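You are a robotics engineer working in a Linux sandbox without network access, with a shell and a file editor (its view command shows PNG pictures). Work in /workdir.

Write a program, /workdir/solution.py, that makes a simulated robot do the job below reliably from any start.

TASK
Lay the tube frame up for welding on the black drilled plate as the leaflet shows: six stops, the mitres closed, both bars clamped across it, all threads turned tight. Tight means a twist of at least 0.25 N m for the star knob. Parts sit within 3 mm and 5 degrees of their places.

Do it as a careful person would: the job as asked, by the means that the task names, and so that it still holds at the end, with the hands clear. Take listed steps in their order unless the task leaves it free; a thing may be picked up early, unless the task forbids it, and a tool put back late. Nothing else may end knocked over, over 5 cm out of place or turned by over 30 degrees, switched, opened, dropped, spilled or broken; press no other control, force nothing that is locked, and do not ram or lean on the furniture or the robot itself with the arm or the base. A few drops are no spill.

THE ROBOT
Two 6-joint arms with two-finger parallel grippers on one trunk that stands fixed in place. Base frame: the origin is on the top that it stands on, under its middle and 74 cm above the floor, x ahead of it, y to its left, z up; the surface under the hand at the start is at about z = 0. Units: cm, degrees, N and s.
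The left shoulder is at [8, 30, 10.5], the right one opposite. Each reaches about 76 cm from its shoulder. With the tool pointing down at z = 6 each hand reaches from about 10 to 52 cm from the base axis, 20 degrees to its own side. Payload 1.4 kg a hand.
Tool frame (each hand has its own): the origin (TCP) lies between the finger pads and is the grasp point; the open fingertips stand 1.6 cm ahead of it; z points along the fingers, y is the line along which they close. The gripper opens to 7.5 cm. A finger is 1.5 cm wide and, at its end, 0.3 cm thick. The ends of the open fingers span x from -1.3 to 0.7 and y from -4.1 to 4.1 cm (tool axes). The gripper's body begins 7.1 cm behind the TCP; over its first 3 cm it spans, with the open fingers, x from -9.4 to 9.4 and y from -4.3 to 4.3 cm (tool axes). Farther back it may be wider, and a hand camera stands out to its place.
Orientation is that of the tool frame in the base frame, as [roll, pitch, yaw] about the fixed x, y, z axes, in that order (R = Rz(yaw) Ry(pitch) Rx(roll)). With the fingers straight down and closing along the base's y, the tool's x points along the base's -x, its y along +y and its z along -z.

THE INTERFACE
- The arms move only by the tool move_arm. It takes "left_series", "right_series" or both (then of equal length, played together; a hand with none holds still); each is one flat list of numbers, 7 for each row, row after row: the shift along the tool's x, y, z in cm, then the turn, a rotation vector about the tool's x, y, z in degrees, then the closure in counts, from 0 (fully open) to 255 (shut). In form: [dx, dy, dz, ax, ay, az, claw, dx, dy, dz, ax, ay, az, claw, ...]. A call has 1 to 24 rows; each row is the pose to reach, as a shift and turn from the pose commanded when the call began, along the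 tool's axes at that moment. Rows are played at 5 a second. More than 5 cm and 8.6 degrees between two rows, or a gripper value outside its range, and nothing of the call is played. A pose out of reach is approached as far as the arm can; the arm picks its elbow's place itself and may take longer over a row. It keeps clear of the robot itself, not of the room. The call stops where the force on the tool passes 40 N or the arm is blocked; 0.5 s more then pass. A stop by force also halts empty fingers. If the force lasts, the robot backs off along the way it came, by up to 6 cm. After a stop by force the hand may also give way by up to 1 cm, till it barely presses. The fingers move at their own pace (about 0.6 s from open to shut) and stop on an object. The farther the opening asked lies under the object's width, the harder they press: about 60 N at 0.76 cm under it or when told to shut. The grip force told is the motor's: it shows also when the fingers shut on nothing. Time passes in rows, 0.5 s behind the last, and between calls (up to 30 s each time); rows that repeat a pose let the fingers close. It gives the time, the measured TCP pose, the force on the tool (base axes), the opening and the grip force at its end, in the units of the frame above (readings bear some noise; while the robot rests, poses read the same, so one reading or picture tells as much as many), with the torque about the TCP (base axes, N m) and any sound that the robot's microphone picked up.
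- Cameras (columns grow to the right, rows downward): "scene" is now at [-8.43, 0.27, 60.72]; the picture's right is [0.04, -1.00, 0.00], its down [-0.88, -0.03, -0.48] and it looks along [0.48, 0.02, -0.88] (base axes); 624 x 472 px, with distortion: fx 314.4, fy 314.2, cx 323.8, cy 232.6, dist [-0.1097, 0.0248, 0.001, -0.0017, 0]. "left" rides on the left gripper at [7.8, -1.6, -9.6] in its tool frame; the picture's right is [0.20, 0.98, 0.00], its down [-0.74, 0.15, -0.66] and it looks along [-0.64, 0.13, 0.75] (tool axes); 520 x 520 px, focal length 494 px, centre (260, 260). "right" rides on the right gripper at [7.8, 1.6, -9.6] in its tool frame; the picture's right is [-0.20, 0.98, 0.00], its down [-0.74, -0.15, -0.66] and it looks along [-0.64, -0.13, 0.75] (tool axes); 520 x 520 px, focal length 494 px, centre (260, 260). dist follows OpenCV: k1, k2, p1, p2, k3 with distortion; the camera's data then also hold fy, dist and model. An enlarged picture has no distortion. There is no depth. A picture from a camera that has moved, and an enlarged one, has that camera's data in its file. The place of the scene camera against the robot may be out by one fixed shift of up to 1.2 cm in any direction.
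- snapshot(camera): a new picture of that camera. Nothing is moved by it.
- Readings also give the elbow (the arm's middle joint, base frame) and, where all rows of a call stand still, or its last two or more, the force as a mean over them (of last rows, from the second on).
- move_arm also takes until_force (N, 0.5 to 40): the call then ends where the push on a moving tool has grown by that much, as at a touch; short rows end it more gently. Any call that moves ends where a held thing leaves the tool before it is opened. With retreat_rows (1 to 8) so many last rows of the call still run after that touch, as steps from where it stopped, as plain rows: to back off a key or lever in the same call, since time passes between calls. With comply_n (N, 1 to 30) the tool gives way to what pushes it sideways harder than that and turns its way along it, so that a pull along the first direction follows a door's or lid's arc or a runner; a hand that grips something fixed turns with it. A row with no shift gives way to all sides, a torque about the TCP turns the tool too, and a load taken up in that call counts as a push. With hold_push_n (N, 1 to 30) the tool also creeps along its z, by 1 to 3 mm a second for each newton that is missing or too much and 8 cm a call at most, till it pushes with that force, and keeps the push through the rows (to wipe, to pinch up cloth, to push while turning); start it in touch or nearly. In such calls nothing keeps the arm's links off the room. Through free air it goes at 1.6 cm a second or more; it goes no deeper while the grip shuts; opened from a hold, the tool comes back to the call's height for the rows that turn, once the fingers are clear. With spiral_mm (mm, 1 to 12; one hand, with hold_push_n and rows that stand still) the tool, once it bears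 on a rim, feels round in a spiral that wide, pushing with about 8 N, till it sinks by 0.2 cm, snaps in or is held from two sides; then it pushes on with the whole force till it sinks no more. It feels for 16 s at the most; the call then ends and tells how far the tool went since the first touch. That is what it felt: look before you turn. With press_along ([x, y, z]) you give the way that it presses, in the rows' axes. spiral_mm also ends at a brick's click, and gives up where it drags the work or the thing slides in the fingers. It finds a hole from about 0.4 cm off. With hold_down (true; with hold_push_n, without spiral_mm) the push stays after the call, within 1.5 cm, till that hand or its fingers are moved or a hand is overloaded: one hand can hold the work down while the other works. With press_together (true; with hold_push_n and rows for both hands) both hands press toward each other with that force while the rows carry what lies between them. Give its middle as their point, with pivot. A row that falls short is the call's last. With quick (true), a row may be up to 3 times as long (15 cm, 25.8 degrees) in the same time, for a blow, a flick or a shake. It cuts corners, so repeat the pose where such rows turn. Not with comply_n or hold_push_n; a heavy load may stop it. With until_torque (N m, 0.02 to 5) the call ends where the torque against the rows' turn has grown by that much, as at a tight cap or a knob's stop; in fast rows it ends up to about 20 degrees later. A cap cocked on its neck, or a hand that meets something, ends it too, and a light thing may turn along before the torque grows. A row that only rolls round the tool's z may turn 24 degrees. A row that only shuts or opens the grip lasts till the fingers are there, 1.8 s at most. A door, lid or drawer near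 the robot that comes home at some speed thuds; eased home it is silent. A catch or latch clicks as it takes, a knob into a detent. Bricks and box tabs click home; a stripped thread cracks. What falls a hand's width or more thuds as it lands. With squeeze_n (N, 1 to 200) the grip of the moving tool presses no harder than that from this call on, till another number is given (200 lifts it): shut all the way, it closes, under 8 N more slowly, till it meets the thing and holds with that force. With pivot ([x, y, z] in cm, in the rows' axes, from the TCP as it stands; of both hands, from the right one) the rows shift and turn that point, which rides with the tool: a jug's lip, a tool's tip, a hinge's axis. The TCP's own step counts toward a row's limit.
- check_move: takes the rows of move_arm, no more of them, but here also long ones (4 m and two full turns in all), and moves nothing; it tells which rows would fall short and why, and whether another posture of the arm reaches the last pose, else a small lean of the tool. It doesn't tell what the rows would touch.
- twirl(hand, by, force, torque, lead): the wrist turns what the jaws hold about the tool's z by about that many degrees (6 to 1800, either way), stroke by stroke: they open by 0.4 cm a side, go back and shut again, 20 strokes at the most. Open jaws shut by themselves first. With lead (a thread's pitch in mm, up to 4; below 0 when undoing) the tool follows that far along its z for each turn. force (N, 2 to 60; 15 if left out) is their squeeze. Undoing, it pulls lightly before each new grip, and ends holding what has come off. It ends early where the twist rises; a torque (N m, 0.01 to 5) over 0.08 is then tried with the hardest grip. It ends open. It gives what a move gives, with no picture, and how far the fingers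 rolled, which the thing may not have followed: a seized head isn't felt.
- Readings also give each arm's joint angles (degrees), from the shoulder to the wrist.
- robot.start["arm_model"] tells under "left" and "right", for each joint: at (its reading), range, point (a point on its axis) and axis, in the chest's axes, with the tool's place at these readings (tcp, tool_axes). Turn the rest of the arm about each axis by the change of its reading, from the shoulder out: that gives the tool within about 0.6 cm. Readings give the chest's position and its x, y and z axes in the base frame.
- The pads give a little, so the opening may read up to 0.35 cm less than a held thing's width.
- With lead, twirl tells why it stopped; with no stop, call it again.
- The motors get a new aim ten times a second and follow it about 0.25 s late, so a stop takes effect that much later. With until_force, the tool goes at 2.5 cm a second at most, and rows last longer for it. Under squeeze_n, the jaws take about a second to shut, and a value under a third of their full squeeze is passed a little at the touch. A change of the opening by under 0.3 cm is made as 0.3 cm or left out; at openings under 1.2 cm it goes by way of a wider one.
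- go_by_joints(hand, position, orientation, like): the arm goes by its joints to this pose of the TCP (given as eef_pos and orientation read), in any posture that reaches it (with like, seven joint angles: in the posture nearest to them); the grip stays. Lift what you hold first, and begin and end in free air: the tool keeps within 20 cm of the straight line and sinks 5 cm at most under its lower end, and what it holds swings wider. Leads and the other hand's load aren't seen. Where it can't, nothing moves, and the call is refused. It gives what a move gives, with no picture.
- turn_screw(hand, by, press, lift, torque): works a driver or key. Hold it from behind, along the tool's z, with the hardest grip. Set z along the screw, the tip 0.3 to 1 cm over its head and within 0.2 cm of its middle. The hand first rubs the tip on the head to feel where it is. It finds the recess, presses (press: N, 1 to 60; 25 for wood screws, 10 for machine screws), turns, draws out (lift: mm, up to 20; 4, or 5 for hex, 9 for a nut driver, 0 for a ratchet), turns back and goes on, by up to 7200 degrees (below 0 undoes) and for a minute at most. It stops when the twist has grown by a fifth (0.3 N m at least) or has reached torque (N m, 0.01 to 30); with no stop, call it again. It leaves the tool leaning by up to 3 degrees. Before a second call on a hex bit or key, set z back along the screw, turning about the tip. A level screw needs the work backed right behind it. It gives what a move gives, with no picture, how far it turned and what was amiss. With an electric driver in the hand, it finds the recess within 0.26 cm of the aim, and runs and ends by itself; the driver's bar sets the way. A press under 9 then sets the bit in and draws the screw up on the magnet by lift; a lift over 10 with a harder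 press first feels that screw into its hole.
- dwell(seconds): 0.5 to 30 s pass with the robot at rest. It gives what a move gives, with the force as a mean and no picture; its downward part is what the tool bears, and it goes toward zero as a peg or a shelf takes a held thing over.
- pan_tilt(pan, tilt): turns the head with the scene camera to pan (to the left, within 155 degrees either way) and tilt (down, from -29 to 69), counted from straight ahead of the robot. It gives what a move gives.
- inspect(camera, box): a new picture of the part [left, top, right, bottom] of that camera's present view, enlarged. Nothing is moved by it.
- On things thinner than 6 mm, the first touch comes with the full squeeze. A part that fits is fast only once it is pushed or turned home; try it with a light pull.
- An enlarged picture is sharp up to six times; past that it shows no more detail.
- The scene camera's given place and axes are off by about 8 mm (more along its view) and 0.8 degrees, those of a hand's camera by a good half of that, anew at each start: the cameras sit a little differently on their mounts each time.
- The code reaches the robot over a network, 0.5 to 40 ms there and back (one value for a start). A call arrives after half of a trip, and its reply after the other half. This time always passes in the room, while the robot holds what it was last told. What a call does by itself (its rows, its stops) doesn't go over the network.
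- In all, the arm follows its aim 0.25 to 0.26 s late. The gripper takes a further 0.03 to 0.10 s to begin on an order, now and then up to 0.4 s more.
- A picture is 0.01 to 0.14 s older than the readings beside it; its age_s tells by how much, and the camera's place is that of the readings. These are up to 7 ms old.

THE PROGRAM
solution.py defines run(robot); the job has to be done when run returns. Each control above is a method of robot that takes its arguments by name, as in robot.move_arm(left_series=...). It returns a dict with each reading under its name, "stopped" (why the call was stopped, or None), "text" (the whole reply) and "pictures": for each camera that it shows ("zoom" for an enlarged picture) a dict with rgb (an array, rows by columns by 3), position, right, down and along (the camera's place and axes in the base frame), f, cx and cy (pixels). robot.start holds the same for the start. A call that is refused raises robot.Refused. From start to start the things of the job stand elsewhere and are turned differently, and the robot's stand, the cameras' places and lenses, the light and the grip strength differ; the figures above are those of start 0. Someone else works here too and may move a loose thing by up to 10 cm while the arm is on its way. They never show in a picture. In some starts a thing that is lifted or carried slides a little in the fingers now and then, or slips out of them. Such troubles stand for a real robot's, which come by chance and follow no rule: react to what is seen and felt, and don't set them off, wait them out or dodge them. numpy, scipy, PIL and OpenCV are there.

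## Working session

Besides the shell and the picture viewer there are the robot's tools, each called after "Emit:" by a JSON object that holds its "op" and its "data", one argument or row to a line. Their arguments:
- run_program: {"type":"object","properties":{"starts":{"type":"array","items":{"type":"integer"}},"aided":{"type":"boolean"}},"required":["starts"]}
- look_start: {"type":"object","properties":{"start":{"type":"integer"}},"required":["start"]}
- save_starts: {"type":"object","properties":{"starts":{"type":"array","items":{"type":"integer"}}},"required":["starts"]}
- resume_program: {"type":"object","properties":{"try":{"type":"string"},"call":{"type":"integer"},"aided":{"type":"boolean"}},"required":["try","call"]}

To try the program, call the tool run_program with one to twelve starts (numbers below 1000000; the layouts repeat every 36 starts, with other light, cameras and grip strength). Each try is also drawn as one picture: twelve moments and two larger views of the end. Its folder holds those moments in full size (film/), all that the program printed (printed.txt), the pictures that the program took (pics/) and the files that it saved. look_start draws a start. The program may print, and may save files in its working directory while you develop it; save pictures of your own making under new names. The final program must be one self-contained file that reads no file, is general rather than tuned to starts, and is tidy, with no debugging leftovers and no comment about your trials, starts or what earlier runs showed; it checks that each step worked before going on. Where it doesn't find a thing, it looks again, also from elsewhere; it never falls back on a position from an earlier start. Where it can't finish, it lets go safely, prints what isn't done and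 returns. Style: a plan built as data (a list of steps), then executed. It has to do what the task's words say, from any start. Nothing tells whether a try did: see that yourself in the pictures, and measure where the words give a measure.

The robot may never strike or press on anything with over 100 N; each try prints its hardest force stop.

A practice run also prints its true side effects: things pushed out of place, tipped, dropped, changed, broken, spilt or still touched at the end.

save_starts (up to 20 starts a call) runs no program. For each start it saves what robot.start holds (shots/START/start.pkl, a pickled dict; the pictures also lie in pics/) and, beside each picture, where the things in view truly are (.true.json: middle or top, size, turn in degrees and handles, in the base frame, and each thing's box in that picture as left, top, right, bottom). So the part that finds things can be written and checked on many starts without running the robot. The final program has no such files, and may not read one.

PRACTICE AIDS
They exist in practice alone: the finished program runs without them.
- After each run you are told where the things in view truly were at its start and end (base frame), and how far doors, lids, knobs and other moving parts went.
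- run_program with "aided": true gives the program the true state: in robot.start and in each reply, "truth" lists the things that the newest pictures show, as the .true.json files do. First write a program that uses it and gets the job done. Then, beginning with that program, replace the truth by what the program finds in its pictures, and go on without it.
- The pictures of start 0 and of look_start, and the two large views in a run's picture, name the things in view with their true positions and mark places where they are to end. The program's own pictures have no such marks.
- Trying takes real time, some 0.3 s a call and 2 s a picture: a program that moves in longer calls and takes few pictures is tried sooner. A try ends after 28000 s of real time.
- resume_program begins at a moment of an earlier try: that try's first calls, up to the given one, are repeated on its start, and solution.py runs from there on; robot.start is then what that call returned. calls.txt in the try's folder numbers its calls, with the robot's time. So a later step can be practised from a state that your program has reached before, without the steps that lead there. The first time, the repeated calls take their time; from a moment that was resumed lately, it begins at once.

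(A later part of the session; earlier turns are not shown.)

```bash
cd /workdir/dev; ls; wc -l parts/*; cat build.sh; cat harness.py; cat expA.py; cat expB.py; cat expD.py
```

```text
b
body.py
build.sh
cal1.py
cal2.py
cal3.py
cal4.py
cal5.py
cal6.py
ck.py
crop.py
ed.py
exp1.py
exp10.py
exp11.py
exp12.py
exp2.py
exp3.py
exp4.py
exp5.py
exp6.py
exp7.py
exp8.py
exp9.py
expA.py
expB.py
expD.py
expK.py
expK2.py
expS.py
exph.py
fb.py
harness.py
keep.py
keep2.py
keep3.py
keep4.py
keep5.py
keep6.py
keep7.py
kin0.py
lag.py
lib.py
mock.py
mont.py
pano.py
parktest.py
parts
parts_bak1
parts_bak2
parts_bak3
parts_bak4
parts_bak5
parts_bak6
parts_bak7
plan2.py
plansim.py
plantest.py
srch.py
srch2.py
srch3.py
survlib.py
t1.py
tr.py
util.py
vw.py
why.py
why2.py
wind.py
   292 parts/a_geom.py
   152 parts/b_view.py
   131 parts/c_plate.py
   218 parts/d_shapes.py
   166 parts/e_find.py
   350 parts/f_arm.py
   209 parts/g_room.py
   343 parts/h_grips.py
   537 parts/i_skills.py
   240 parts/j_plan.py
  2638 total
#!/bin/bash
# usage: build.sh [experiment file]
cd /workdir/dev; cat parts/*.py $@ > ../solution.py; python3 -c "import ast;ast.parse(open('/workdir/solution.py').read())"; wc -l ../solution.py

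import pickle,time,os,io,sys
np.set_printoptions(precision=2,suppress=True,linewidth=170)
LIMIT=[2000]; CALLS=[0]; T0=time.time(); TIMES={}; LAGS=[]
class Proxy:
    def __init__(s,robot,n=0): s.robot=robot; s.n=n; s.start=robot.start; s.Refused=robot.Refused; s.truth=None
    def __getattr__(s,name):
        f=getattr(s.robot,name)
        def call(**kw):
            if s.n>LIMIT[0]: raise SystemExit('call limit')
            t=time.time(); r=f(**kw); s.n+=1; CALLS[0]=s.n; e=TIMES.setdefault(name,[0,0.,0]); e[0]+=1; e[1]+=time.time()-t; e[2]+=len(kw.get('left_series') or kw.get('right_series') or [])//7
            if name not in ('snapshot','inspect'):
                odd=[l for l in r.get('text','').split('\n') if not l.startswith(('t:','left_','right_','chest','head','left joints','right joints','truth'))]
                if odd: trace('TEXT',name,str(odd)[:400])
            if r.get('truth'): s.truth=r['truth']
            return r
        return call
def _objs(robot):
    d={k:v for k,v in globals().items() if isinstance(v,(Kind,type)) and getattr(v,'__module__',None) in (Kind.__module__,)}; d['robot']=robot; return d
def checkpoint(b,name=''):
    objs={id(v):k for k,v in _objs(b.robot).items()}
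    class P(pickle.Pickler):
        def persistent_id(s,o): return objs.get(id(o))
    P(open(f'ck_{b.robot.n}.pkl','wb')).dump(b)
    with open('cks.txt','a') as f: f.write(f'{b.robot.n} {name} {time.time()-T0:.0f}s cpu {time.process_time():.0f} {[(k[:4],v[0],round(v[1]),v[2]) for k,v in TIMES.items()]}\n')
    pickle.dump(LAGS,open('lags.pkl','wb'))
def restore(robot,path):
    CALLS[0]=int(path.split('_')[-1][:-4])
    robot=Proxy(robot,int(path.split('_')[-1][:-4])); objs=_objs(robot)
    class U(pickle.Unpickler):
        def persistent_load(s,k): return objs[k]
    return U(open(path,'rb')).load()
def _overlay(part,v,size=300):
    s=v.scale_at(part.middle); h=min(max(part.kind.size)*0.62+0.8,v.width/2/s); z=size/(2*h*s); c=v.project(part.middle)
    if 2*h*s>=v.width-1: c=np.array([v.width,v.height])/2
    M=np.array([[z,0,size/2-z*c[0]],[0,z,size/2-z*c[1]]]); im=cv2.warpAffine(v.rgb,M,(size,size),flags=cv2.INTER_CUBIC); im=(255*(im/255)**0.8).astype(np.uint8)
    for p in visible_edges(part,v)[1]*z+M[:,2]: cv2.circle(im,(int(p[0]*16),int(p[1]*16)),10,(0,255,0),-1,cv2.LINE_AA,4)
    return im
_N=[0]
def trace(tag,*a):
    out=[];part=None
    for x in a:
        if isinstance(x,Part): part=x; out.append(f'{x.kind.name[:6]} m{x.merit:.2f} s{x.support:.2f} c{x.colour:.2f} v{x.seen:.2f}')
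        elif isinstance(x,View):
            _N[0]+=1; os.makedirs('tr',exist_ok=True); im=_overlay(part,x); cv2.putText(im,f'{_N[0]} {tag}',(3,14),0,0.5,(255,255,0),1); cv2.imwrite(f'tr/{_N[0]:03d}.jpg',im[...,::-1]); out.append(f'#{_N[0]}')
        elif isinstance(x,(float,np.floating)): out.append(f'{x:.2f}')
        else: out.append(str(x))
    with open('trace.txt','a') as f: f.write(' '.join([f'[{CALLS[0]}]',tag]+out)+'\n')

_play=Arm.play
def _logged(s,orders,*a,**k):
    q0=s.q; r=_play(s,orders,*a,**k); LAGS.append(dict(side=s.side,orders=np.array(orders),q0=q0,q=s.q,way=s.way.copy(),load=s.load,trim=s.trim.copy(),by=[sys._getframe(k).f_code.co_name for k in (2,3)])); return r
Arm.play=_logged

def guarded(f,*a):
    try: return f(*a)
    finally: pickle.dump(LAGS,open('lags.pkl','wb')); print(f'{time.time()-T0:.0f}s cpu {time.process_time():.0f}',[(k[:4],v[0],round(v[1]),v[2]) for k,v in TIMES.items()])
def _vget(s): return {k:v for k,v in s.__dict__.items() if k not in ('colour','grey','shade')}
View.__getstate__=_vget
_stock=Bench.take_stock
def _stock2(s,view):
    _stock(s,view); t=getattr(s.robot,'truth',None); _N[0]+=1; os.makedirs('tr',exist_ok=True); im=view.rgb.copy()
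    for p in s.parts():
        for x in visible_edges(p,view)[1]: cv2.circle(im,(int(x[0]),int(x[1])),1,(0,255,0) if p in s.loose else (0,255,255),-1)
    cv2.imwrite(f'tr/pano{_N[0]:03d}.jpg',im[...,::-1]); trace('pano',_N[0])
    if t: trace('truth',[(x['name'][:6],*x['centre'],x['yaw'],x.get('tilt')) for x in t if 'leaf' not in x['name']])
Bench.take_stock=_stock2

MOST_SETBACKS=12
LIMIT[0]=2600
def _judge(robot,b):
    t=robot.snapshot(camera='scene').get('truth')
    if not t: return
    trace('endtruth',[(x['name'][:6],*x['centre'],x['yaw'],x.get('tilt')) for x in t if 'leaf' not in x['name']])
    names={'stop p':PIN,'long m':LONG_TUBE,'short ':SHORT_TUBE,'orange':BAR,'star k':KNOB}
    T=[(names[x['name'][:6]],np.array(x['centre']),x['yaw'],x.get('tilt') or 0) for x in t if x['name'][:6] in names]
    A,B=[],[]
    for k,c,_,_ in T:
        p=apply(b.base,c)
        for S in SLOTS[k]*(k is PIN):
            if norm((p-S[:3,3])[:2])<1.7: A.append(c[:2]); B.append(S[:2,3])
    if len(A)<3: return
    A,B=np.array(A),np.array(B); a,bb=A-A.mean(0),B-B.mean(0)
    ang=math.atan2((a[:,0]*bb[:,1]-a[:,1]*bb[:,0]).sum(),(a*bb).sum()); R=hinge(2,math.degrees(ang))[:2,:2]
    out=[]
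    for k in list(KIT)[1:]:
        for S in SLOTS[k]:
            c=min([x for x in T if x[0] is k],key=lambda x:norm(R@(x[1][:2]-A.mean(0))+B.mean(0)-S[:2,3]),default=None)
            if c is None: out.append(k.name[:2]+' none'); continue
            d=(R@(c[1][:2]-A.mean(0))+B.mean(0)-S[:2,3])@S[:2,:2]; yaw=(c[2]+math.degrees(ang)+45)%90-45
            out.append(f'{k.name[:2]} {d[0]:.2f},{d[1]:.2f} z{c[1][2]}'+(f' y{yaw:.1f}' if k.oblong else '')+(f' t{c[3]}' if c[3] else '')+('!!' if norm(d)>0.27 else ''))
    print('TRUE pins',len(A),'|',' | '.join(out)); trace('TRUE',' | '.join(out))
def _run(robot):
    bench=Bench(robot)
    undone=execute(bench)
    stand_down(bench)
    for step in undone: print(f"Not done: {step.aim}.")
    checkpoint(bench,'end'); _judge(robot,bench)
def run(robot): guarded(_run,Proxy(robot))
MOST_SETBACKS=2
PLAN[5:]=[]; LIMIT[0]=480
def main(robot):
    b=restore(robot,'/workdir/runs/034_start3/ck_193.pkl')
    b.arms['left'].other,b.arms['right'].other=b.arms['right'],b.arms['left']
    print([s.aim for s in execute(b,4)]); stand_down(b)
def run(robot): guarded(main,robot)

LIMIT[0]=1200
def _rec(robot,b,tag,view,kind,hand=None,held=None):
    t=robot.snapshot(camera='scene').get('truth')
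    n=robot.n; checkpoint(b,tag)
    cv2.imwrite(f'drop_{n}.png',view.rgb[...,::-1]); v=pickle.loads(pickle.dumps(view)); v.rgb=None; v.__dict__.pop('table',None)
    hd=None
    if hand is not None: hd=dict(hand.__getstate__())
    pickle.dump(dict(view=v.__dict__,truth=t,kind=kind.name,hand=hd,held=held),open(f'drop_{n}.pkl','wb'))
def _drop(robot,b,kind,rng,done):
    mine=[p for p in b.loose if p.kind is kind and any(alike(p,o) for o in done['orig'])]
    if not mine: return
    others=[p for p in b.loose if p.kind is kind and p not in mine]
    keep=b.loose; b.loose=[p for p in keep if p not in others]; b.fixtures[0:0]=[pl for p in others for pl in p.solids]; nf=sum(len(p.solids) for p in others)
    carry=plan_carry(b,kind); del b.fixtures[:nf]; b.loose=keep
    if not carry: return
    done['orig']=[o for o in done['orig'] if not alike(o,carry.part)]
    grip(b,carry); arm=carry.arm; rise(arm,6.0)
    rel=carry.release if carry.number is not None or rng.random()<0.3 else None
    goal=arm.joints_near(np.array([shifted(carry.release,6*Z)]))[0]
    solids=b.solids()+b.arm_solids(arm)+[TABLE,CLUTTER,WALL,*NEXT_TABLES]
    way=arm.find_way(goal,solids,2.0,60) or arm.find_way(goal,solids,1.0,150)
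    pts=np.vstack([np.linspace(p,q,20) for p,q in zip([arm.q]+way,way)]); L=np.r_[0,np.cumsum(np.linalg.norm(np.diff(forward(arm.side,pts)[:,:3,3],axis=0),axis=1))]
    k=min(np.searchsorted(L,L[-1]*rng.uniform(0.15,1.1)),len(pts)-1)
    for q in way[:k//20]+[pts[k]]: arm.swing(q)
    held=arm.tool@arm.held.frame; w=width_of(arm.held); arm.held=b.carry=None; arm.set_fingers(w+0.5); robot.dwell(seconds=2); arm.set_fingers(7.0)
    hand=arm.look(b.solids())
    try: rise(arm,3.0)
    except Setback: pass
    b.use(None); view=b.head.panorama(); b.head.register(view,FINE_DOUBT); _rec(robot,b,'drop',view,kind,hand,held); b.take_stock(view)
def _run(robot):
    s=int(sum(abs(x) for x in robot.start['left_joint angles']+robot.start['left_eef_pos']+robot.start['right_eef_pos'])*1000); rng=np.random.default_rng(s)
    b=Bench(robot); full=list(PLAN); stage=int(rng.choice([4,5,5,7,7,9,9]))
    print('stage',stage); PLAN[stage:]=[]; execute(b,1)
    b.use(None); view=b.head.panorama(); b.head.register(view,FINE_DOUBT); _rec(robot,b,'before',view,PIN); b.take_stock(view)
    done=dict(orig=list(b.loose))
    for kind in {4:[KNOB,KNOB,PIN,PIN,PIN,PIN,BAR,SHORT_TUBE,LONG_TUBE,BAR,PIN,PIN],5:[LONG_TUBE,KNOB,KNOB,LONG_TUBE,BAR,SHORT_TUBE,BAR,SHORT_TUBE],7:[SHORT_TUBE,KNOB,KNOB,BAR,SHORT_TUBE,BAR],9:[BAR,KNOB,KNOB,BAR]}[stage]:
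        try: _drop(robot,b,kind,rng,done)
        except (Setback,robot.Refused) as e:
            print('trouble',kind.name,str(e)[:60]); free_hands(b)
            if b.carry: stand_down(b)
def run(robot): guarded(_run,Proxy(robot))
```

```bash
cd /workdir/dev; cat parts/a_geom.py parts/b_view.py parts/c_plate.py
```

```text
import math
import re
from contextlib import suppress
from dataclasses import dataclass
from functools import cached_property, lru_cache, partial, reduce
from itertools import product

import cv2
import numpy as np
from scipy.optimize import linear_sum_assignment
from scipy.sparse.csgraph import dijkstra
from scipy.spatial import ConvexHull
from scipy.spatial.transform import Rotation

# ---------------------------------------------------------------- geometry

X, Y, Z = np.eye(3)


def norm(vector):
    return float(np.linalg.norm(vector))


def unit(vector):
    return vector / (np.linalg.norm(vector, axis=-1, keepdims=True) + 1e-12)


def wrap(angle, period=360.0):
    return (angle + period / 2) % period - period / 2


def heading(vector):
    return np.degrees(np.arctan2(vector[..., 1], vector[..., 0]))


def angle_between(first, second):
    return np.degrees(np.arccos(np.clip((unit(first) * unit(second)).sum(-1), -1, 1)))


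def turn(vector):
    """Rotation matrix of a rotation vector in degrees."""
    return cv2.Rodrigues(np.radians(np.asarray(vector, float)))[0]


def turn_vector(matrix):
    vectors = Rotation.from_matrix(matrix[..., :3, :3].reshape(-1, 3, 3)).as_rotvec()
    return np.degrees(vectors).reshape(matrix.shape[:-2] + (3,))


def turn_onto(first, second):
    """Shortest rotation that takes one direction onto another."""
    axis = np.cross(first, second)
    return turn(unit(axis if norm(axis) > 1e-9 else np.cross(first, (0.6, 0.8, 0))) * angle_between(first, second))


def pose(position=(0, 0, 0), rotation=None):
    result = np.eye(4)
    result[:3, 3] = position
    if rotation is not None:
        result[:3, :3] = rotation
    return result


def hinge(axis, angles, position=(0, 0, 0)):
    """Poses that are turned about x, y or z (axis 0, 1 or 2) by each of the angles."""
    angles = np.radians(angles)
    result = np.tile(pose(position), angles.shape + (1, 1))
    a, b = (axis + 1) % 3, (axis + 2) % 3
    result[..., a, a] = result[..., b, b] = np.cos(angles)
    result[..., b, a] = np.sin(angles)
    result[..., a, b] = -np.sin(angles)
    return result


def flat_pose(x, y, z, yaw):
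    return hinge(2, yaw, (x, y, z))


def inverse(frame):
    return np.linalg.inv(frame)


def apply(frame, points):
    return np.asarray(points, float) @ frame[:3, :3].T + frame[:3, 3]


def nudge(step):
    """Small motion from three shifts (cm) and three turns (degrees)."""
    return pose(step[:3], turn(step[3:6]))


def nudge_about(pivot, step):
    return pivot @ nudge(step) @ inverse(pivot)


def step_of(motion):
    return np.concatenate([motion[..., :3, 3], turn_vector(motion)], -1)


def shifted(frame, shift):
    return pose(shift) @ frame


def between(first, second, share):
    return first @ nudge(step_of(inverse(first) @ second) * share)


def gap(first, second):
    """Distance (cm) and angle (degrees) between two poses."""
    step = step_of(inverse(first) @ second)
    return norm(step[:3]), norm(step[3:])


def ring(radius, z, count):
    angles = np.arange(count) * 2 * np.pi / count
    return np.stack([radius * np.cos(angles), radius * np.sin(angles), np.full(count, float(z))], 1)


def solve(residual, start, spread, scale, rounds=6):
    """Robust Gauss-Newton fit of parameters that are believed within spread of zero; also gives their certainty."""
    value, spread = np.array(start, float), np.asarray(spread, float)
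    for _ in range(rounds):
        error = residual(value)
        slope = np.stack([(residual(value + 1e-3 * axis) - error) / 1e-3 for axis in np.eye(len(value))], 1)
        weight = 1 / (scale ** 2 + error ** 2) / (1 + (error / (3 * scale)) ** 2)
        certainty = slope.T @ (slope * weight[:, None]) + np.diag(spread ** -2.0)
        step = np.linalg.solve(certainty, slope.T @ (weight * error) + value / spread ** 2)
        value -= step
        if np.abs(step).max() < 1e-3:
            break
    return value, certainty


# ---------------------------------------------------------------- solids
# A solid is convex and is kept as its outward planes; a slab is given by its eight corners.


def slab(xs, ys, zs, top_xs=None, top_ys=None):
    """Corners of a box, whose face at the second z may have other spans."""
    spans = ((xs, ys), (top_xs or xs, top_ys or ys))
    return np.array([[[(x, y, z) for x in span[0]] for y in span[1]] for z, span in zip(zs, spans)], float)


def skin_of(corners, spacing):
    """Points all over a slab's faces."""
    counts = [math.ceil(np.linalg.norm(np.diff(corners, axis=k), axis=3).max() / spacing) + 1 for k in range(3)]
    shares = [np.stack([1 - share, share], 1) for share in (np.linspace(0, 1, count) for count in counts)]
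    outer = np.ones(counts, bool)
    outer[1:-1, 1:-1, 1:-1] = False
    return np.einsum("ia,jb,kc,abcd->ijkd", *shares, corners)[outer]


def solid(corners):
    return np.unique(ConvexHull(np.reshape(corners, (-1, 3))).equations.round(5), axis=0)


def post(radius, low, high):
    return solid([ring(radius * 1.035, z, 12) for z in (low, high)])


def moved(planes, frame):
    return planes @ inverse(frame)


def distance_to(solids, points):
    """Distance of each point from the nearest solid, negative inside; a little short near corners and far off."""
    flat = np.reshape(points, (-1, 3)).T.astype(np.float32)
    nearest = np.full(flat.shape[1], 99.0, np.float32)
    for planes in solids:
        planes = planes.astype(np.float32)
        few = planes if len(planes) < 10 else planes[[*planes[:, :3].argmax(0), *planes[:, :3].argmin(0)]]
        distance = (few[:, :3] @ flat + few[:, 3:]).max(0)
        if few is not planes:
            close = distance < np.minimum(nearest, 5)
            distance[close] = (planes[:, :3] @ flat[:, close] + planes[:, 3:]).max(0)
        nearest = np.minimum(nearest, distance)
    return nearest.reshape(np.shape(points)[:-1])


def in_batches(function, rows, size):
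    """The function's results for all the rows, worked out for so many at a time to spare memory."""
    return np.concatenate([function(rows[first:first + size]) for first in range(0, len(rows), size)])


def screened(solids, points, eye, margin):
    """Which points lie behind a solid, grown by margin, as seen from the eye."""
    hidden, columns = np.zeros(len(points), bool), np.vstack([np.transpose(points), np.ones(len(points))])
    for planes in solids:
        start, end = planes @ columns - margin, planes[:, :3] @ eye + planes[:, 3] - margin
        near = np.flatnonzero((start[end > 0] <= 0).all(0))
        if len(near):
            rate = end[:, None] - start[:, near]
            cross = -start[:, near] / np.where(np.abs(rate) < 1e-9, 1e-9, rate)
            first, last = np.where(rate <= -1e-9, cross, 0).max(0), np.where(rate > -1e-9, cross, 1).min(0)
            hidden[near] |= first.clip(0) < last.clip(None, 1)
    return hidden


# ---------------------------------------------------------------- kinematics
# Joints: pan, shoulder, elbow, wrist, swing, roll, counted alike on both arms.

SIDES = {"left": 1, "right": -1}
ARM_FOOT = np.array([6.0, 30.0, 0.0])
SHOULDER = np.array([2.0, 0.0, 10.5])
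UPPER_ARM = np.array([0.0, 0.0, 26.4])
FOREARM = np.array([24.5, 0.0, 6.0])
WRIST = np.array([0.0, 0.0, -7.4])
HAND = np.array([-4.4, 0.0, -16.63])
FINGERS_DOWN = np.diag([-1.0, 1.0, -1.0])
JOINT_AXES = (2, 1, 1, 1, 0, 2)
JOINT_ZERO = (0, 0, 90, 90, 0, 0)
JOINT_LOW = np.array([-148.0, -88.0, 20.0, -88.0, -88.0, -118.0])
JOINT_HIGH = np.array([148.0, 118.0, 175.0, 88.0, 88.0, 118.0])
LINK_MASSES = [(1, 1.47, (0, 0, 13)), (2, 0.98, (12, 0, 5)), (3, 0.47, (0, 0, -5)), (4, 0.4, (0, 0, 0)),
               (5, 0.8, (0.5, 0, -5))]
LINK_SLABS = [slab((-4, 5), (-4, 4), (0, 13.5)),
              slab((-3.5, 3.5), (-3.5, 3.5), (-3, 29.5), None, (-5, 5)),
              slab((-3.5, 27), (-3.7, 3.7), (2, 9.5)),
              slab((-3.5, 9.5), (-3.5, 3.5), (-11, 3.5), (-3.5, 4))]
GRAVITY = -9.81 * Z
FINGER_TIP = 1.6
FULL_OPENING = 7.5


def arm_foot(side):
    return ARM_FOOT * (1, SIDES[side], 1)


def links(side, q):
    """Frames of the six joints and of the tool."""
    frames = [np.eye(4)]
    for k, offset in enumerate((arm_foot(side), SHOULDER, UPPER_ARM, FOREARM, WRIST, 0 * Z)):
        frames.append(frames[-1] @ hinge(JOINT_AXES[k], np.asarray(q)[..., k] - JOINT_ZERO[k], offset))
    return frames[1:] + [frames[-1] @ pose(HAND, FINGERS_DOWN)]


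def forward(side, q):
    return links(side, q)[-1]


def joints_for(side, tool):
    """Joint angles for tool poses, elbow up; not a number where the arm is too short."""
    hand = tool @ inverse(pose(HAND, FINGERS_DOWN))
    centre = hand[..., :3, 3] - arm_foot(side)
    pan = heading(centre)
    local = hinge(2, -pan) @ hand
    pitch = np.arctan2(local[..., 0, 2], local[..., 2, 2])
    swing = -np.arcsin(np.clip(local[..., 1, 2], -1, 1))
    roll = np.arctan2(local[..., 1, 0], local[..., 1, 1])
    out = np.hypot(centre[..., 0], centre[..., 1]) - WRIST[2] * np.sin(pitch) - SHOULDER[0]
    up = centre[..., 2] - WRIST[2] * np.cos(pitch) - SHOULDER[2]
    upper, fore = norm(UPPER_ARM), norm(FOREARM)
    cosine = (out * out + up * up - upper * upper - fore * fore) / (2 * upper * fore)
    bend = np.arccos(np.where(np.abs(cosine) > 1, np.nan, cosine))
    shoulder = np.arctan2(out, up) - np.arctan2(fore * np.sin(bend), upper + fore * cosine)
    elbow = bend + math.atan2(FOREARM[2], FOREARM[0])
    return np.degrees(np.stack([np.radians(pan), shoulder, elbow, pitch + np.pi - shoulder - elbow, swing, roll], -1))


def joint_room(q):
    """Degrees left to the nearest joint limit."""
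    return np.nan_to_num(np.minimum(q - JOINT_LOW, JOINT_HIGH - q).min(-1), nan=-90.0)


def torques_of(frames, link, centre, force):
    """Torques (N m) that a force on a point of one link puts on the joints."""
    point = (frames[link][..., :3, :3] @ np.asarray(centre, float)[..., None])[..., 0] + frames[link][..., :3, 3]
    return np.stack([(np.cross(point - frame[..., :3, 3], force) * frame[..., :3, axis]).sum(-1) * (k <= link) / 100
                     for k, (frame, axis) in enumerate(zip(frames, JOINT_AXES))], -1)


def joint_loads(side, q, load):
    """Torques from the arm's weight and from a load: a point in the tool frame and the force on it."""
    frames = links(side, q)
    return (sum(torques_of(frames, link, centre, mass * GRAVITY) for link, mass, centre in LINK_MASSES)
            + torques_of(frames, 6, load[..., :3], load[..., 3:]))


def tool_pose(position, yaw, lean=0.0):
    """Fingers down, the hand camera looking toward yaw, the fingertips leaning that way."""
    return pose(position, turn(Z * yaw) @ turn(Y * -lean) @ FINGERS_DOWN)


def hand_slabs(opening):
    """The two fingers, the rails, the motor and the camera, in the tool frame."""
    inner = opening / 2
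    rails = max(4.3, inner + 2.4)
    return [slab((-0.5, 0.7), (s * inner, s * (inner + 0.35)), (FINGER_TIP, -4.3),
                 (-9.4, 0.7), (s * inner, s * (inner + 2.0))) for s in (-1, 1)] + [
        slab((-9.4, 0.7), (-rails, rails), (-8.5, -4.3)),
        slab((-7.4, -1.4), (-3, 3), (-20, -8.5)),
        slab((-1.4, 9.6), (-3, 3), (-12.6, -9.2))]

# ---------------------------------------------------------------- pictures


class View:
    """A picture; frame is its camera's pose in the frame worked in, screens are solids that may hide things."""

    def __init__(self, picture):
        self.rgb = np.asarray(picture["rgb"], np.uint8)
        self.height, self.width = self.rgb.shape[:2]
        self.focal = np.array([picture["f"], picture.get("fy", picture["f"])], float)
        self.centre = np.array([picture["cx"], picture["cy"]], float) - 0.5
        self.lens = np.array(picture.get("dist", np.zeros(5)), float)
        axes = np.array([picture["right"], picture["down"], picture["along"]], float).T
        self.told = pose(picture["position"], Rotation.from_matrix(axes).as_matrix())
        self.frame = self.told
        self.screens = []

    @cached_property
    def colour(self):
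        return cv2.GaussianBlur(self.rgb.astype(np.float32), (0, 0), 0.8)

    @cached_property
    def grey(self):
        return self.colour.mean(2)

    @cached_property
    def shade(self):
        return cv2.log(self.colour + 25)

    @cached_property
    def table(self):
        """A small picture of the colour that the bare table has, or would have, all over the view."""
        pixels = level_grid((0, 0), (self.width, self.height), 0, 100 / self.width)[..., :2].swapaxes(0, 1)
        points, colours = self.on_level(pixels, 0), sample(self.colour, pixels)
        red, green, blue = np.moveaxis(np.log(colours + 3), -1, 0)
        tan = (np.abs(points[..., :2]) < (34, 56)).all(-1) & ~on_plate(self.on_level(pixels, PLATE_TOP), 2)
        tan &= (red - blue > 0.15) & (red - green < 0.3) & (red > 3.5)
        if tan.mean() < 0.02:
            return np.full_like(colours, (150, 130, 97))
        tan &= red - blue > np.median((red - blue)[tan]) - 0.1
        sums, counts = (cv2.GaussianBlur(np.float32(layer), (0, 0), 5) for layer in (colours * tan[..., None], tan))
        return (sums + 0.03 * np.median(colours[tan], 0)) / (counts[..., None] + 0.03)

    def likeness(self, measure, pixels):
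        """How well the pixels agree with a colour, which is measured against the table's."""
        return measure(sample(self.colour, pixels), sample(self.table, pixels * 100 / self.width))

    def project(self, points, frame=None):
        frame = self.frame if frame is None else frame
        local = (np.asarray(points, float) - frame[:3, 3]) @ frame[:3, :3]
        flat = local[..., :2] / np.maximum(local[..., 2:], 1e-3)
        if self.lens.any():
            k1, k2, p1, p2, _ = self.lens
            x, y = flat[..., 0], flat[..., 1]
            r2 = np.minimum(x * x + y * y, 2.5)
            scale = 1 + k1 * r2 + k2 * r2 * r2
            flat = np.stack([x * scale + 2 * p1 * x * y + p2 * (r2 + 2 * x * x),
                             y * scale + 2 * p2 * x * y + p1 * (r2 + 2 * y * y)], -1)
        return flat * self.focal + self.centre

    def rays(self, pixels):
        flat = (np.asarray(pixels, float) - self.centre) / self.focal
        if self.lens.any():
            flat = cv2.undistortPoints(flat.reshape(-1, 1, 2), np.eye(3), self.lens).reshape(flat.shape)
        return unit(np.concatenate([flat, np.ones_like(flat[..., :1])], -1) @ self.frame[:3, :3].T)

    def on_level(self, pixels, z):
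        """Where the pixels' rays meet the height z."""
        rays, eye = self.rays(pixels), self.frame[:3, 3]
        return eye + rays * (z - eye[2]) / np.minimum(rays[..., 2:], -1e-3)

    def holds(self, pixels, border=2):
        return ((pixels >= border) & (pixels < (self.width - border, self.height - border))).all(-1)

    def shows(self, points, border=3):
        ahead = (points - self.frame[:3, 3]) @ self.frame[:3, 2] > 2
        return ahead & self.holds(self.project(points), border) & ~screened(self.screens, points, self.frame[:3, 3], 0.15)

    def scale_at(self, point):
        """Pixels to the centimetre."""
        return self.focal[0] / max((point - self.frame[:3, 3]) @ self.frame[:3, 2], 1.0)


def stitch(wide, tiles, zoom):
    """One large picture, along the wide picture's axes, from enlarged ones of the same camera, lit like it."""
    focal, low = wide.focal[0] * zoom, np.array([-1.25, -0.85])
    size = tuple(int(2 * focal * -edge) for edge in low)
    canvas = np.full(size[::-1] + (3,), 255, np.uint8)
    lens = np.array([[focal, 0, -low[0] * focal], [0, focal, -low[1] * focal], [0, 0, 1]])
    for tile in tiles:
        own = np.array([[tile.focal[0], 0, tile.centre[0]], [0, tile.focal[1], tile.centre[1]], [0, 0, 1]])
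        warp = lens @ wide.told[:3, :3].T @ tile.told[:3, :3] @ np.linalg.inv(own)
        inside = cv2.warpPerspective(np.full(tile.rgb.shape[:2], 255, np.uint8), warp, size) == 255
        pixels = level_grid((0, 0), (tile.width, tile.height), 0, 1 / 12)[..., :2].reshape(-1, 2)
        same = wide.project(tile.frame[:3, 3] + tile.rays(pixels), tile.frame @ inverse(tile.told) @ wide.told)
        gain = np.median((sample(wide.colour, same) + 1) / (sample(tile.colour, pixels) + 1), 0)
        canvas[inside] = cv2.warpPerspective(np.clip(tile.rgb * gain, 0, 255), warp, size)[inside]
    right, down, along, position = wide.told[:3].T
    return View(dict(rgb=canvas, f=focal, cx=lens[0, 2] + 0.5, cy=lens[1, 2] + 0.5,
                     right=right, down=down, along=along, position=position))


def ramp(values, low, high):
    return np.clip((values - low) / (high - low), 0, 1)


def sample(image, pixels):
    pixels = np.clip(np.asarray(pixels, np.float32), -9999, 9999)
    shape = pixels.shape[:-1]
    rows = pixels.reshape(shape[0], -1, 2)
    values = cv2.remap(image, rows, None, cv2.INTER_LINEAR, borderMode=cv2.BORDER_REPLICATE)
    return values.reshape(shape + image.shape[2:])


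def level_grid(low, high, z, density):
    xs, ys = (np.arange(low[k], high[k], 1 / density) for k in range(2))
    return np.stack(np.broadcast_arrays(xs[:, None], ys[None, :], float(z)), -1)


def disc(radius):
    span = np.arange(-math.ceil(radius), math.ceil(radius) + 1)
    return np.clip(radius + 0.5 - np.hypot(span[:, None], span[None, :]), 0, 1).astype(np.float32)


def find_edges(image, pixels, normals, reach, rising=0, floor=1.0):
    """Offset along each normal of the best edge within reach, and whether there is one.

    rising: 1 where the picture must grow along the normal, -1 where it must fall, 0 for any change.
    """
    steps = np.arange(-reach - 1.0, reach + 1.01, 0.5)
    profile = sample(image, pixels[:, None] + normals[:, None] * steps[:, None])
    slope = (profile[:, 4:] - profile[:, :-4]) / 2
    if slope.ndim == 3:
        slope = np.linalg.norm(slope, axis=2) / math.sqrt(slope.shape[2])
    else:
        rising = np.broadcast_to(rising, len(pixels))[:, None]
        slope = np.where(rising == 0, np.abs(slope), slope * rising)
    steps = steps[2:-2]
    peak = (slope[:, 1:-1] >= slope[:, :-2]) & (slope[:, 1:-1] > slope[:, 2:])
    best = (peak * slope[:, 1:-1] * (1 - 0.5 * (steps[1:-1] / reach) ** 2)).argmax(1) + 1
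    row = np.arange(len(pixels))
    before, top, after = slope[row, best - 1], slope[row, best], slope[row, best + 1]
    offset = steps[best] + 0.25 * np.clip((before - after) / np.minimum(before - 2 * top + after, -1e-6), -2, 2)
    return offset, peak[row, best - 1] & (top > floor)


def normals_of(pixels, ahead, inside):
    """Unit normals of an outline at pixels, which runs on toward ahead; they point away from inside."""
    normals = unit(ahead - pixels)[:, ::-1] * (1, -1)
    return normals * np.sign(((pixels - inside) * normals).sum(1, keepdims=True) + 1e-9)


# ---------------------------------------------------------------- the plate
# Plate frame: origin on the table under the plate's middle, y along its long side.

PLATE_TOP = 4.5
PLATE_HALF = np.array([12.5, 17.5])
STUD_TOP = 9.5
PITCH = 5.0
HOLE_RADIUS = 0.8
STUDS = [(0.0, -5.0), (0.0, 5.0)]
HOLES = np.array([(PITCH * i, PITCH * j, PLATE_TOP) for i in range(-2, 3) for j in range(-3, 4)
                  if (PITCH * i, PITCH * j) not in STUDS])


def rough_plate(view):
    """Pose of the plate in the view's frame, from the grid of dark holes, and how well it shows."""
    density, low = 3.0, np.array([5.0, -75.0])
    pixels = view.project(level_grid(low, (65, 75), PLATE_TOP, density))
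    shade = np.log(sample(view.grey, pixels) + 6)
    inner = cv2.filter2D(shade, -1, disc(0.5 * density) / disc(0.5 * density).sum())
    around = [np.roll(inner, np.round(step[:2]).astype(int), (0, 1)) for step in ring(1.6 * density, 0, 8)]
    holes = np.clip(np.sort(around, 0)[1] - inner, 0, 0.6) * view.holds(pixels)
    holes = cv2.GaussianBlur(holes.astype(np.float32), (0, 0), 1.0)
    best = (0.0, None)
    for yaw in np.arange(-24, 24.1, 1.0):
        steps = np.round(apply(flat_pose(0, 0, 0, yaw), HOLES)[:, :2] * density).astype(int)
        votes = sum(np.roll(holes, -step, (0, 1)) for step in steps) / len(steps)
        cell = np.unravel_index(votes.argmax(), votes.shape)
        if votes[cell] > best[0]:
            best = (float(votes[cell]), flat_pose(*(low + np.array(cell) / density), 0, yaw))
    return best[1], best[0]


def dark_spots(view):
    """Middles of the round black spots that could be holes; the view's frame is the plate's."""
    size = int(min(view.scale_at(view.on_level(np.array([view.width / 2, view.height * 0.2]), PLATE_TOP)), 45) * 2.2) | 1
    smooth = cv2.GaussianBlur(view.grey, (0, 0), max(0.6, size / 60))
    ground = cv2.morphologyEx(smooth, cv2.MORPH_CLOSE, np.ones((size, size), np.uint8))
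    spots = []
    for share in (0.3, 0.45, 0.6):
        mask = (smooth < share * np.minimum(ground, 110)).astype(np.uint8)
        for outline in cv2.findContours(mask, cv2.RETR_LIST, cv2.CHAIN_APPROX_NONE)[0]:
            outline = outline[:, 0].astype(float)
            if len(outline) < 10 or not view.holds(outline, 1).all():
                continue
            flat = view.on_level(outline, PLATE_TOP)[:, :2].astype(np.float32)
            middle, sides, _ = cv2.fitEllipse(flat * 100)
            sides = np.array(sides) / 100
            fill = cv2.contourArea(flat) / (np.pi / 4 * sides.prod() + 1e-9)
            if 1.0 < sides.min() and sides.max() < 2.3 and sides.max() < 1.5 * sides.min() and abs(fill - 1) < 0.08:
                pixel = view.project(np.append(np.array(middle) / 100, PLATE_TOP))
                if all(norm(pixel - other) > 5 for other in spots):
                    spots.append(pixel)
    return np.array(spots).reshape(-1, 2)


def match_holes(view, anchor, spread, empty):
    """Camera pose that lays the hole grid on the dark spots; it turns about the anchor point."""
    spots = dark_spots(view)
    if len(spots) < 3:
        return None
    pivot, first = pose(anchor), view.frame

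    def camera(step):
        return pivot @ nudge(step) @ inverse(pivot) @ first

    seen = view.on_level(spots, PLATE_TOP)
    ground = np.median(sample(view.colour, view.project((seen[:, None] + ring(1.5, 0, 6)).reshape(-1, 3))), 0)
    order = np.argsort(np.linalg.norm(seen - anchor, axis=1))
    starts = [np.zeros(3)]
    for point in seen[order[:3]]:
        starts += [hole - point for hole in empty if norm(hole - point) < 1.5 + 3 * spread[0]]
    best = (0.0, None)
    for shift in starts:
        step = np.append(shift, (0, 0, 0))
        for count, gate in ((3, 1.6), (5, 1.4), (8, 1.0), (40, 0.7), (40, 0.3)):
            view.frame = camera(step)
            apart = np.linalg.norm(view.on_level(spots[order[:count]], PLATE_TOP)[:, None] - empty, axis=2)
            close = apart.min(1) < gate
            pixels, holes = spots[order[:count]][close], empty[apart.argmin(1)][close]
            if len(holes):
                step, _ = solve(lambda s: (view.project(holes, camera(s)) - pixels).ravel(), step, spread, 4 * gate, 4)
        expected = view.project(empty, camera(step))
        bright = view.holds(expected) & (sample(view.colour, expected)[:, 0] > 1.4 * ground[0])
        score = len(holes) - bright.sum() - 0.1 * ((step / spread) ** 2).sum()
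        if len(holes) >= 3 and score > best[0]:
            best = (score, camera(step))
    view.frame = first
    return best[1]


def fit_holes(view, anchor, spread, empty=HOLES, rough=True):
    """Moves the view's camera so that the rims of the holes fit; gives the count of holes that bear it out."""
    first, pivot = view.frame, pose(anchor)
    matched = match_holes(view, anchor, spread, empty) if rough else first
    if matched is None:
        return 0
    change = inverse(pivot) @ matched @ inverse(first) @ pivot
    step = np.append(change[:3, 3], turn_vector(change))

    def camera(s):
        return pivot @ nudge(s) @ inverse(pivot) @ first

    rim = ring(HOLE_RADIUS, 0, 20)
    points = (empty[:, None] + rim).reshape(-1, 3)
    ahead = (empty[:, None] + rim + 0.01 * np.cross(Z, rim)).reshape(-1, 3)
    middles = np.repeat(empty, len(rim), 0)
    facing = -unit(points - matched[:3, 3])[:, 2] > 0.3
    step = np.append(step, 0.0)
    for reach, scale in ((5, 1.5), (3, 0.6), (2, 0.4)):
        frame = camera(step[:6])
        pixels = view.project(points, frame)
        normals = normals_of(pixels, view.project(ahead, frame), view.project(middles, frame))
        offset, found = find_edges(view.grey, pixels, normals, reach, 1, 2.0)
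        dark, light = (sample(view.grey, pixels + normals * (offset[:, None] + d)) for d in (-2.5, 2.5))
        found &= view.holds(pixels, reach + 3) & facing & (dark < 0.6 * light)
        found &= np.repeat(found.reshape(len(empty), -1).mean(1) > 0.45, len(rim))
        if found.sum() < 30:
            return 0
        target, normal, used = (pixels + normals * offset[:, None])[found], normals[found], points[found]

        def residual(s):
            return ((view.project(used, camera(s[:6])) - target) * normal).sum(1) + s[6]

        step, view.certainty = solve(residual, step, np.append(spread, 0.5), scale)
    good = np.zeros(len(points), bool)
    good[found] = np.abs(residual(step)) < 0.9
    view.frame, view.misfit = camera(step[:6]), float(np.median(np.abs(residual(step))))
    view.bias = step[6]
    return int((good.reshape(len(empty), -1).mean(1) > 0.5).sum())
```

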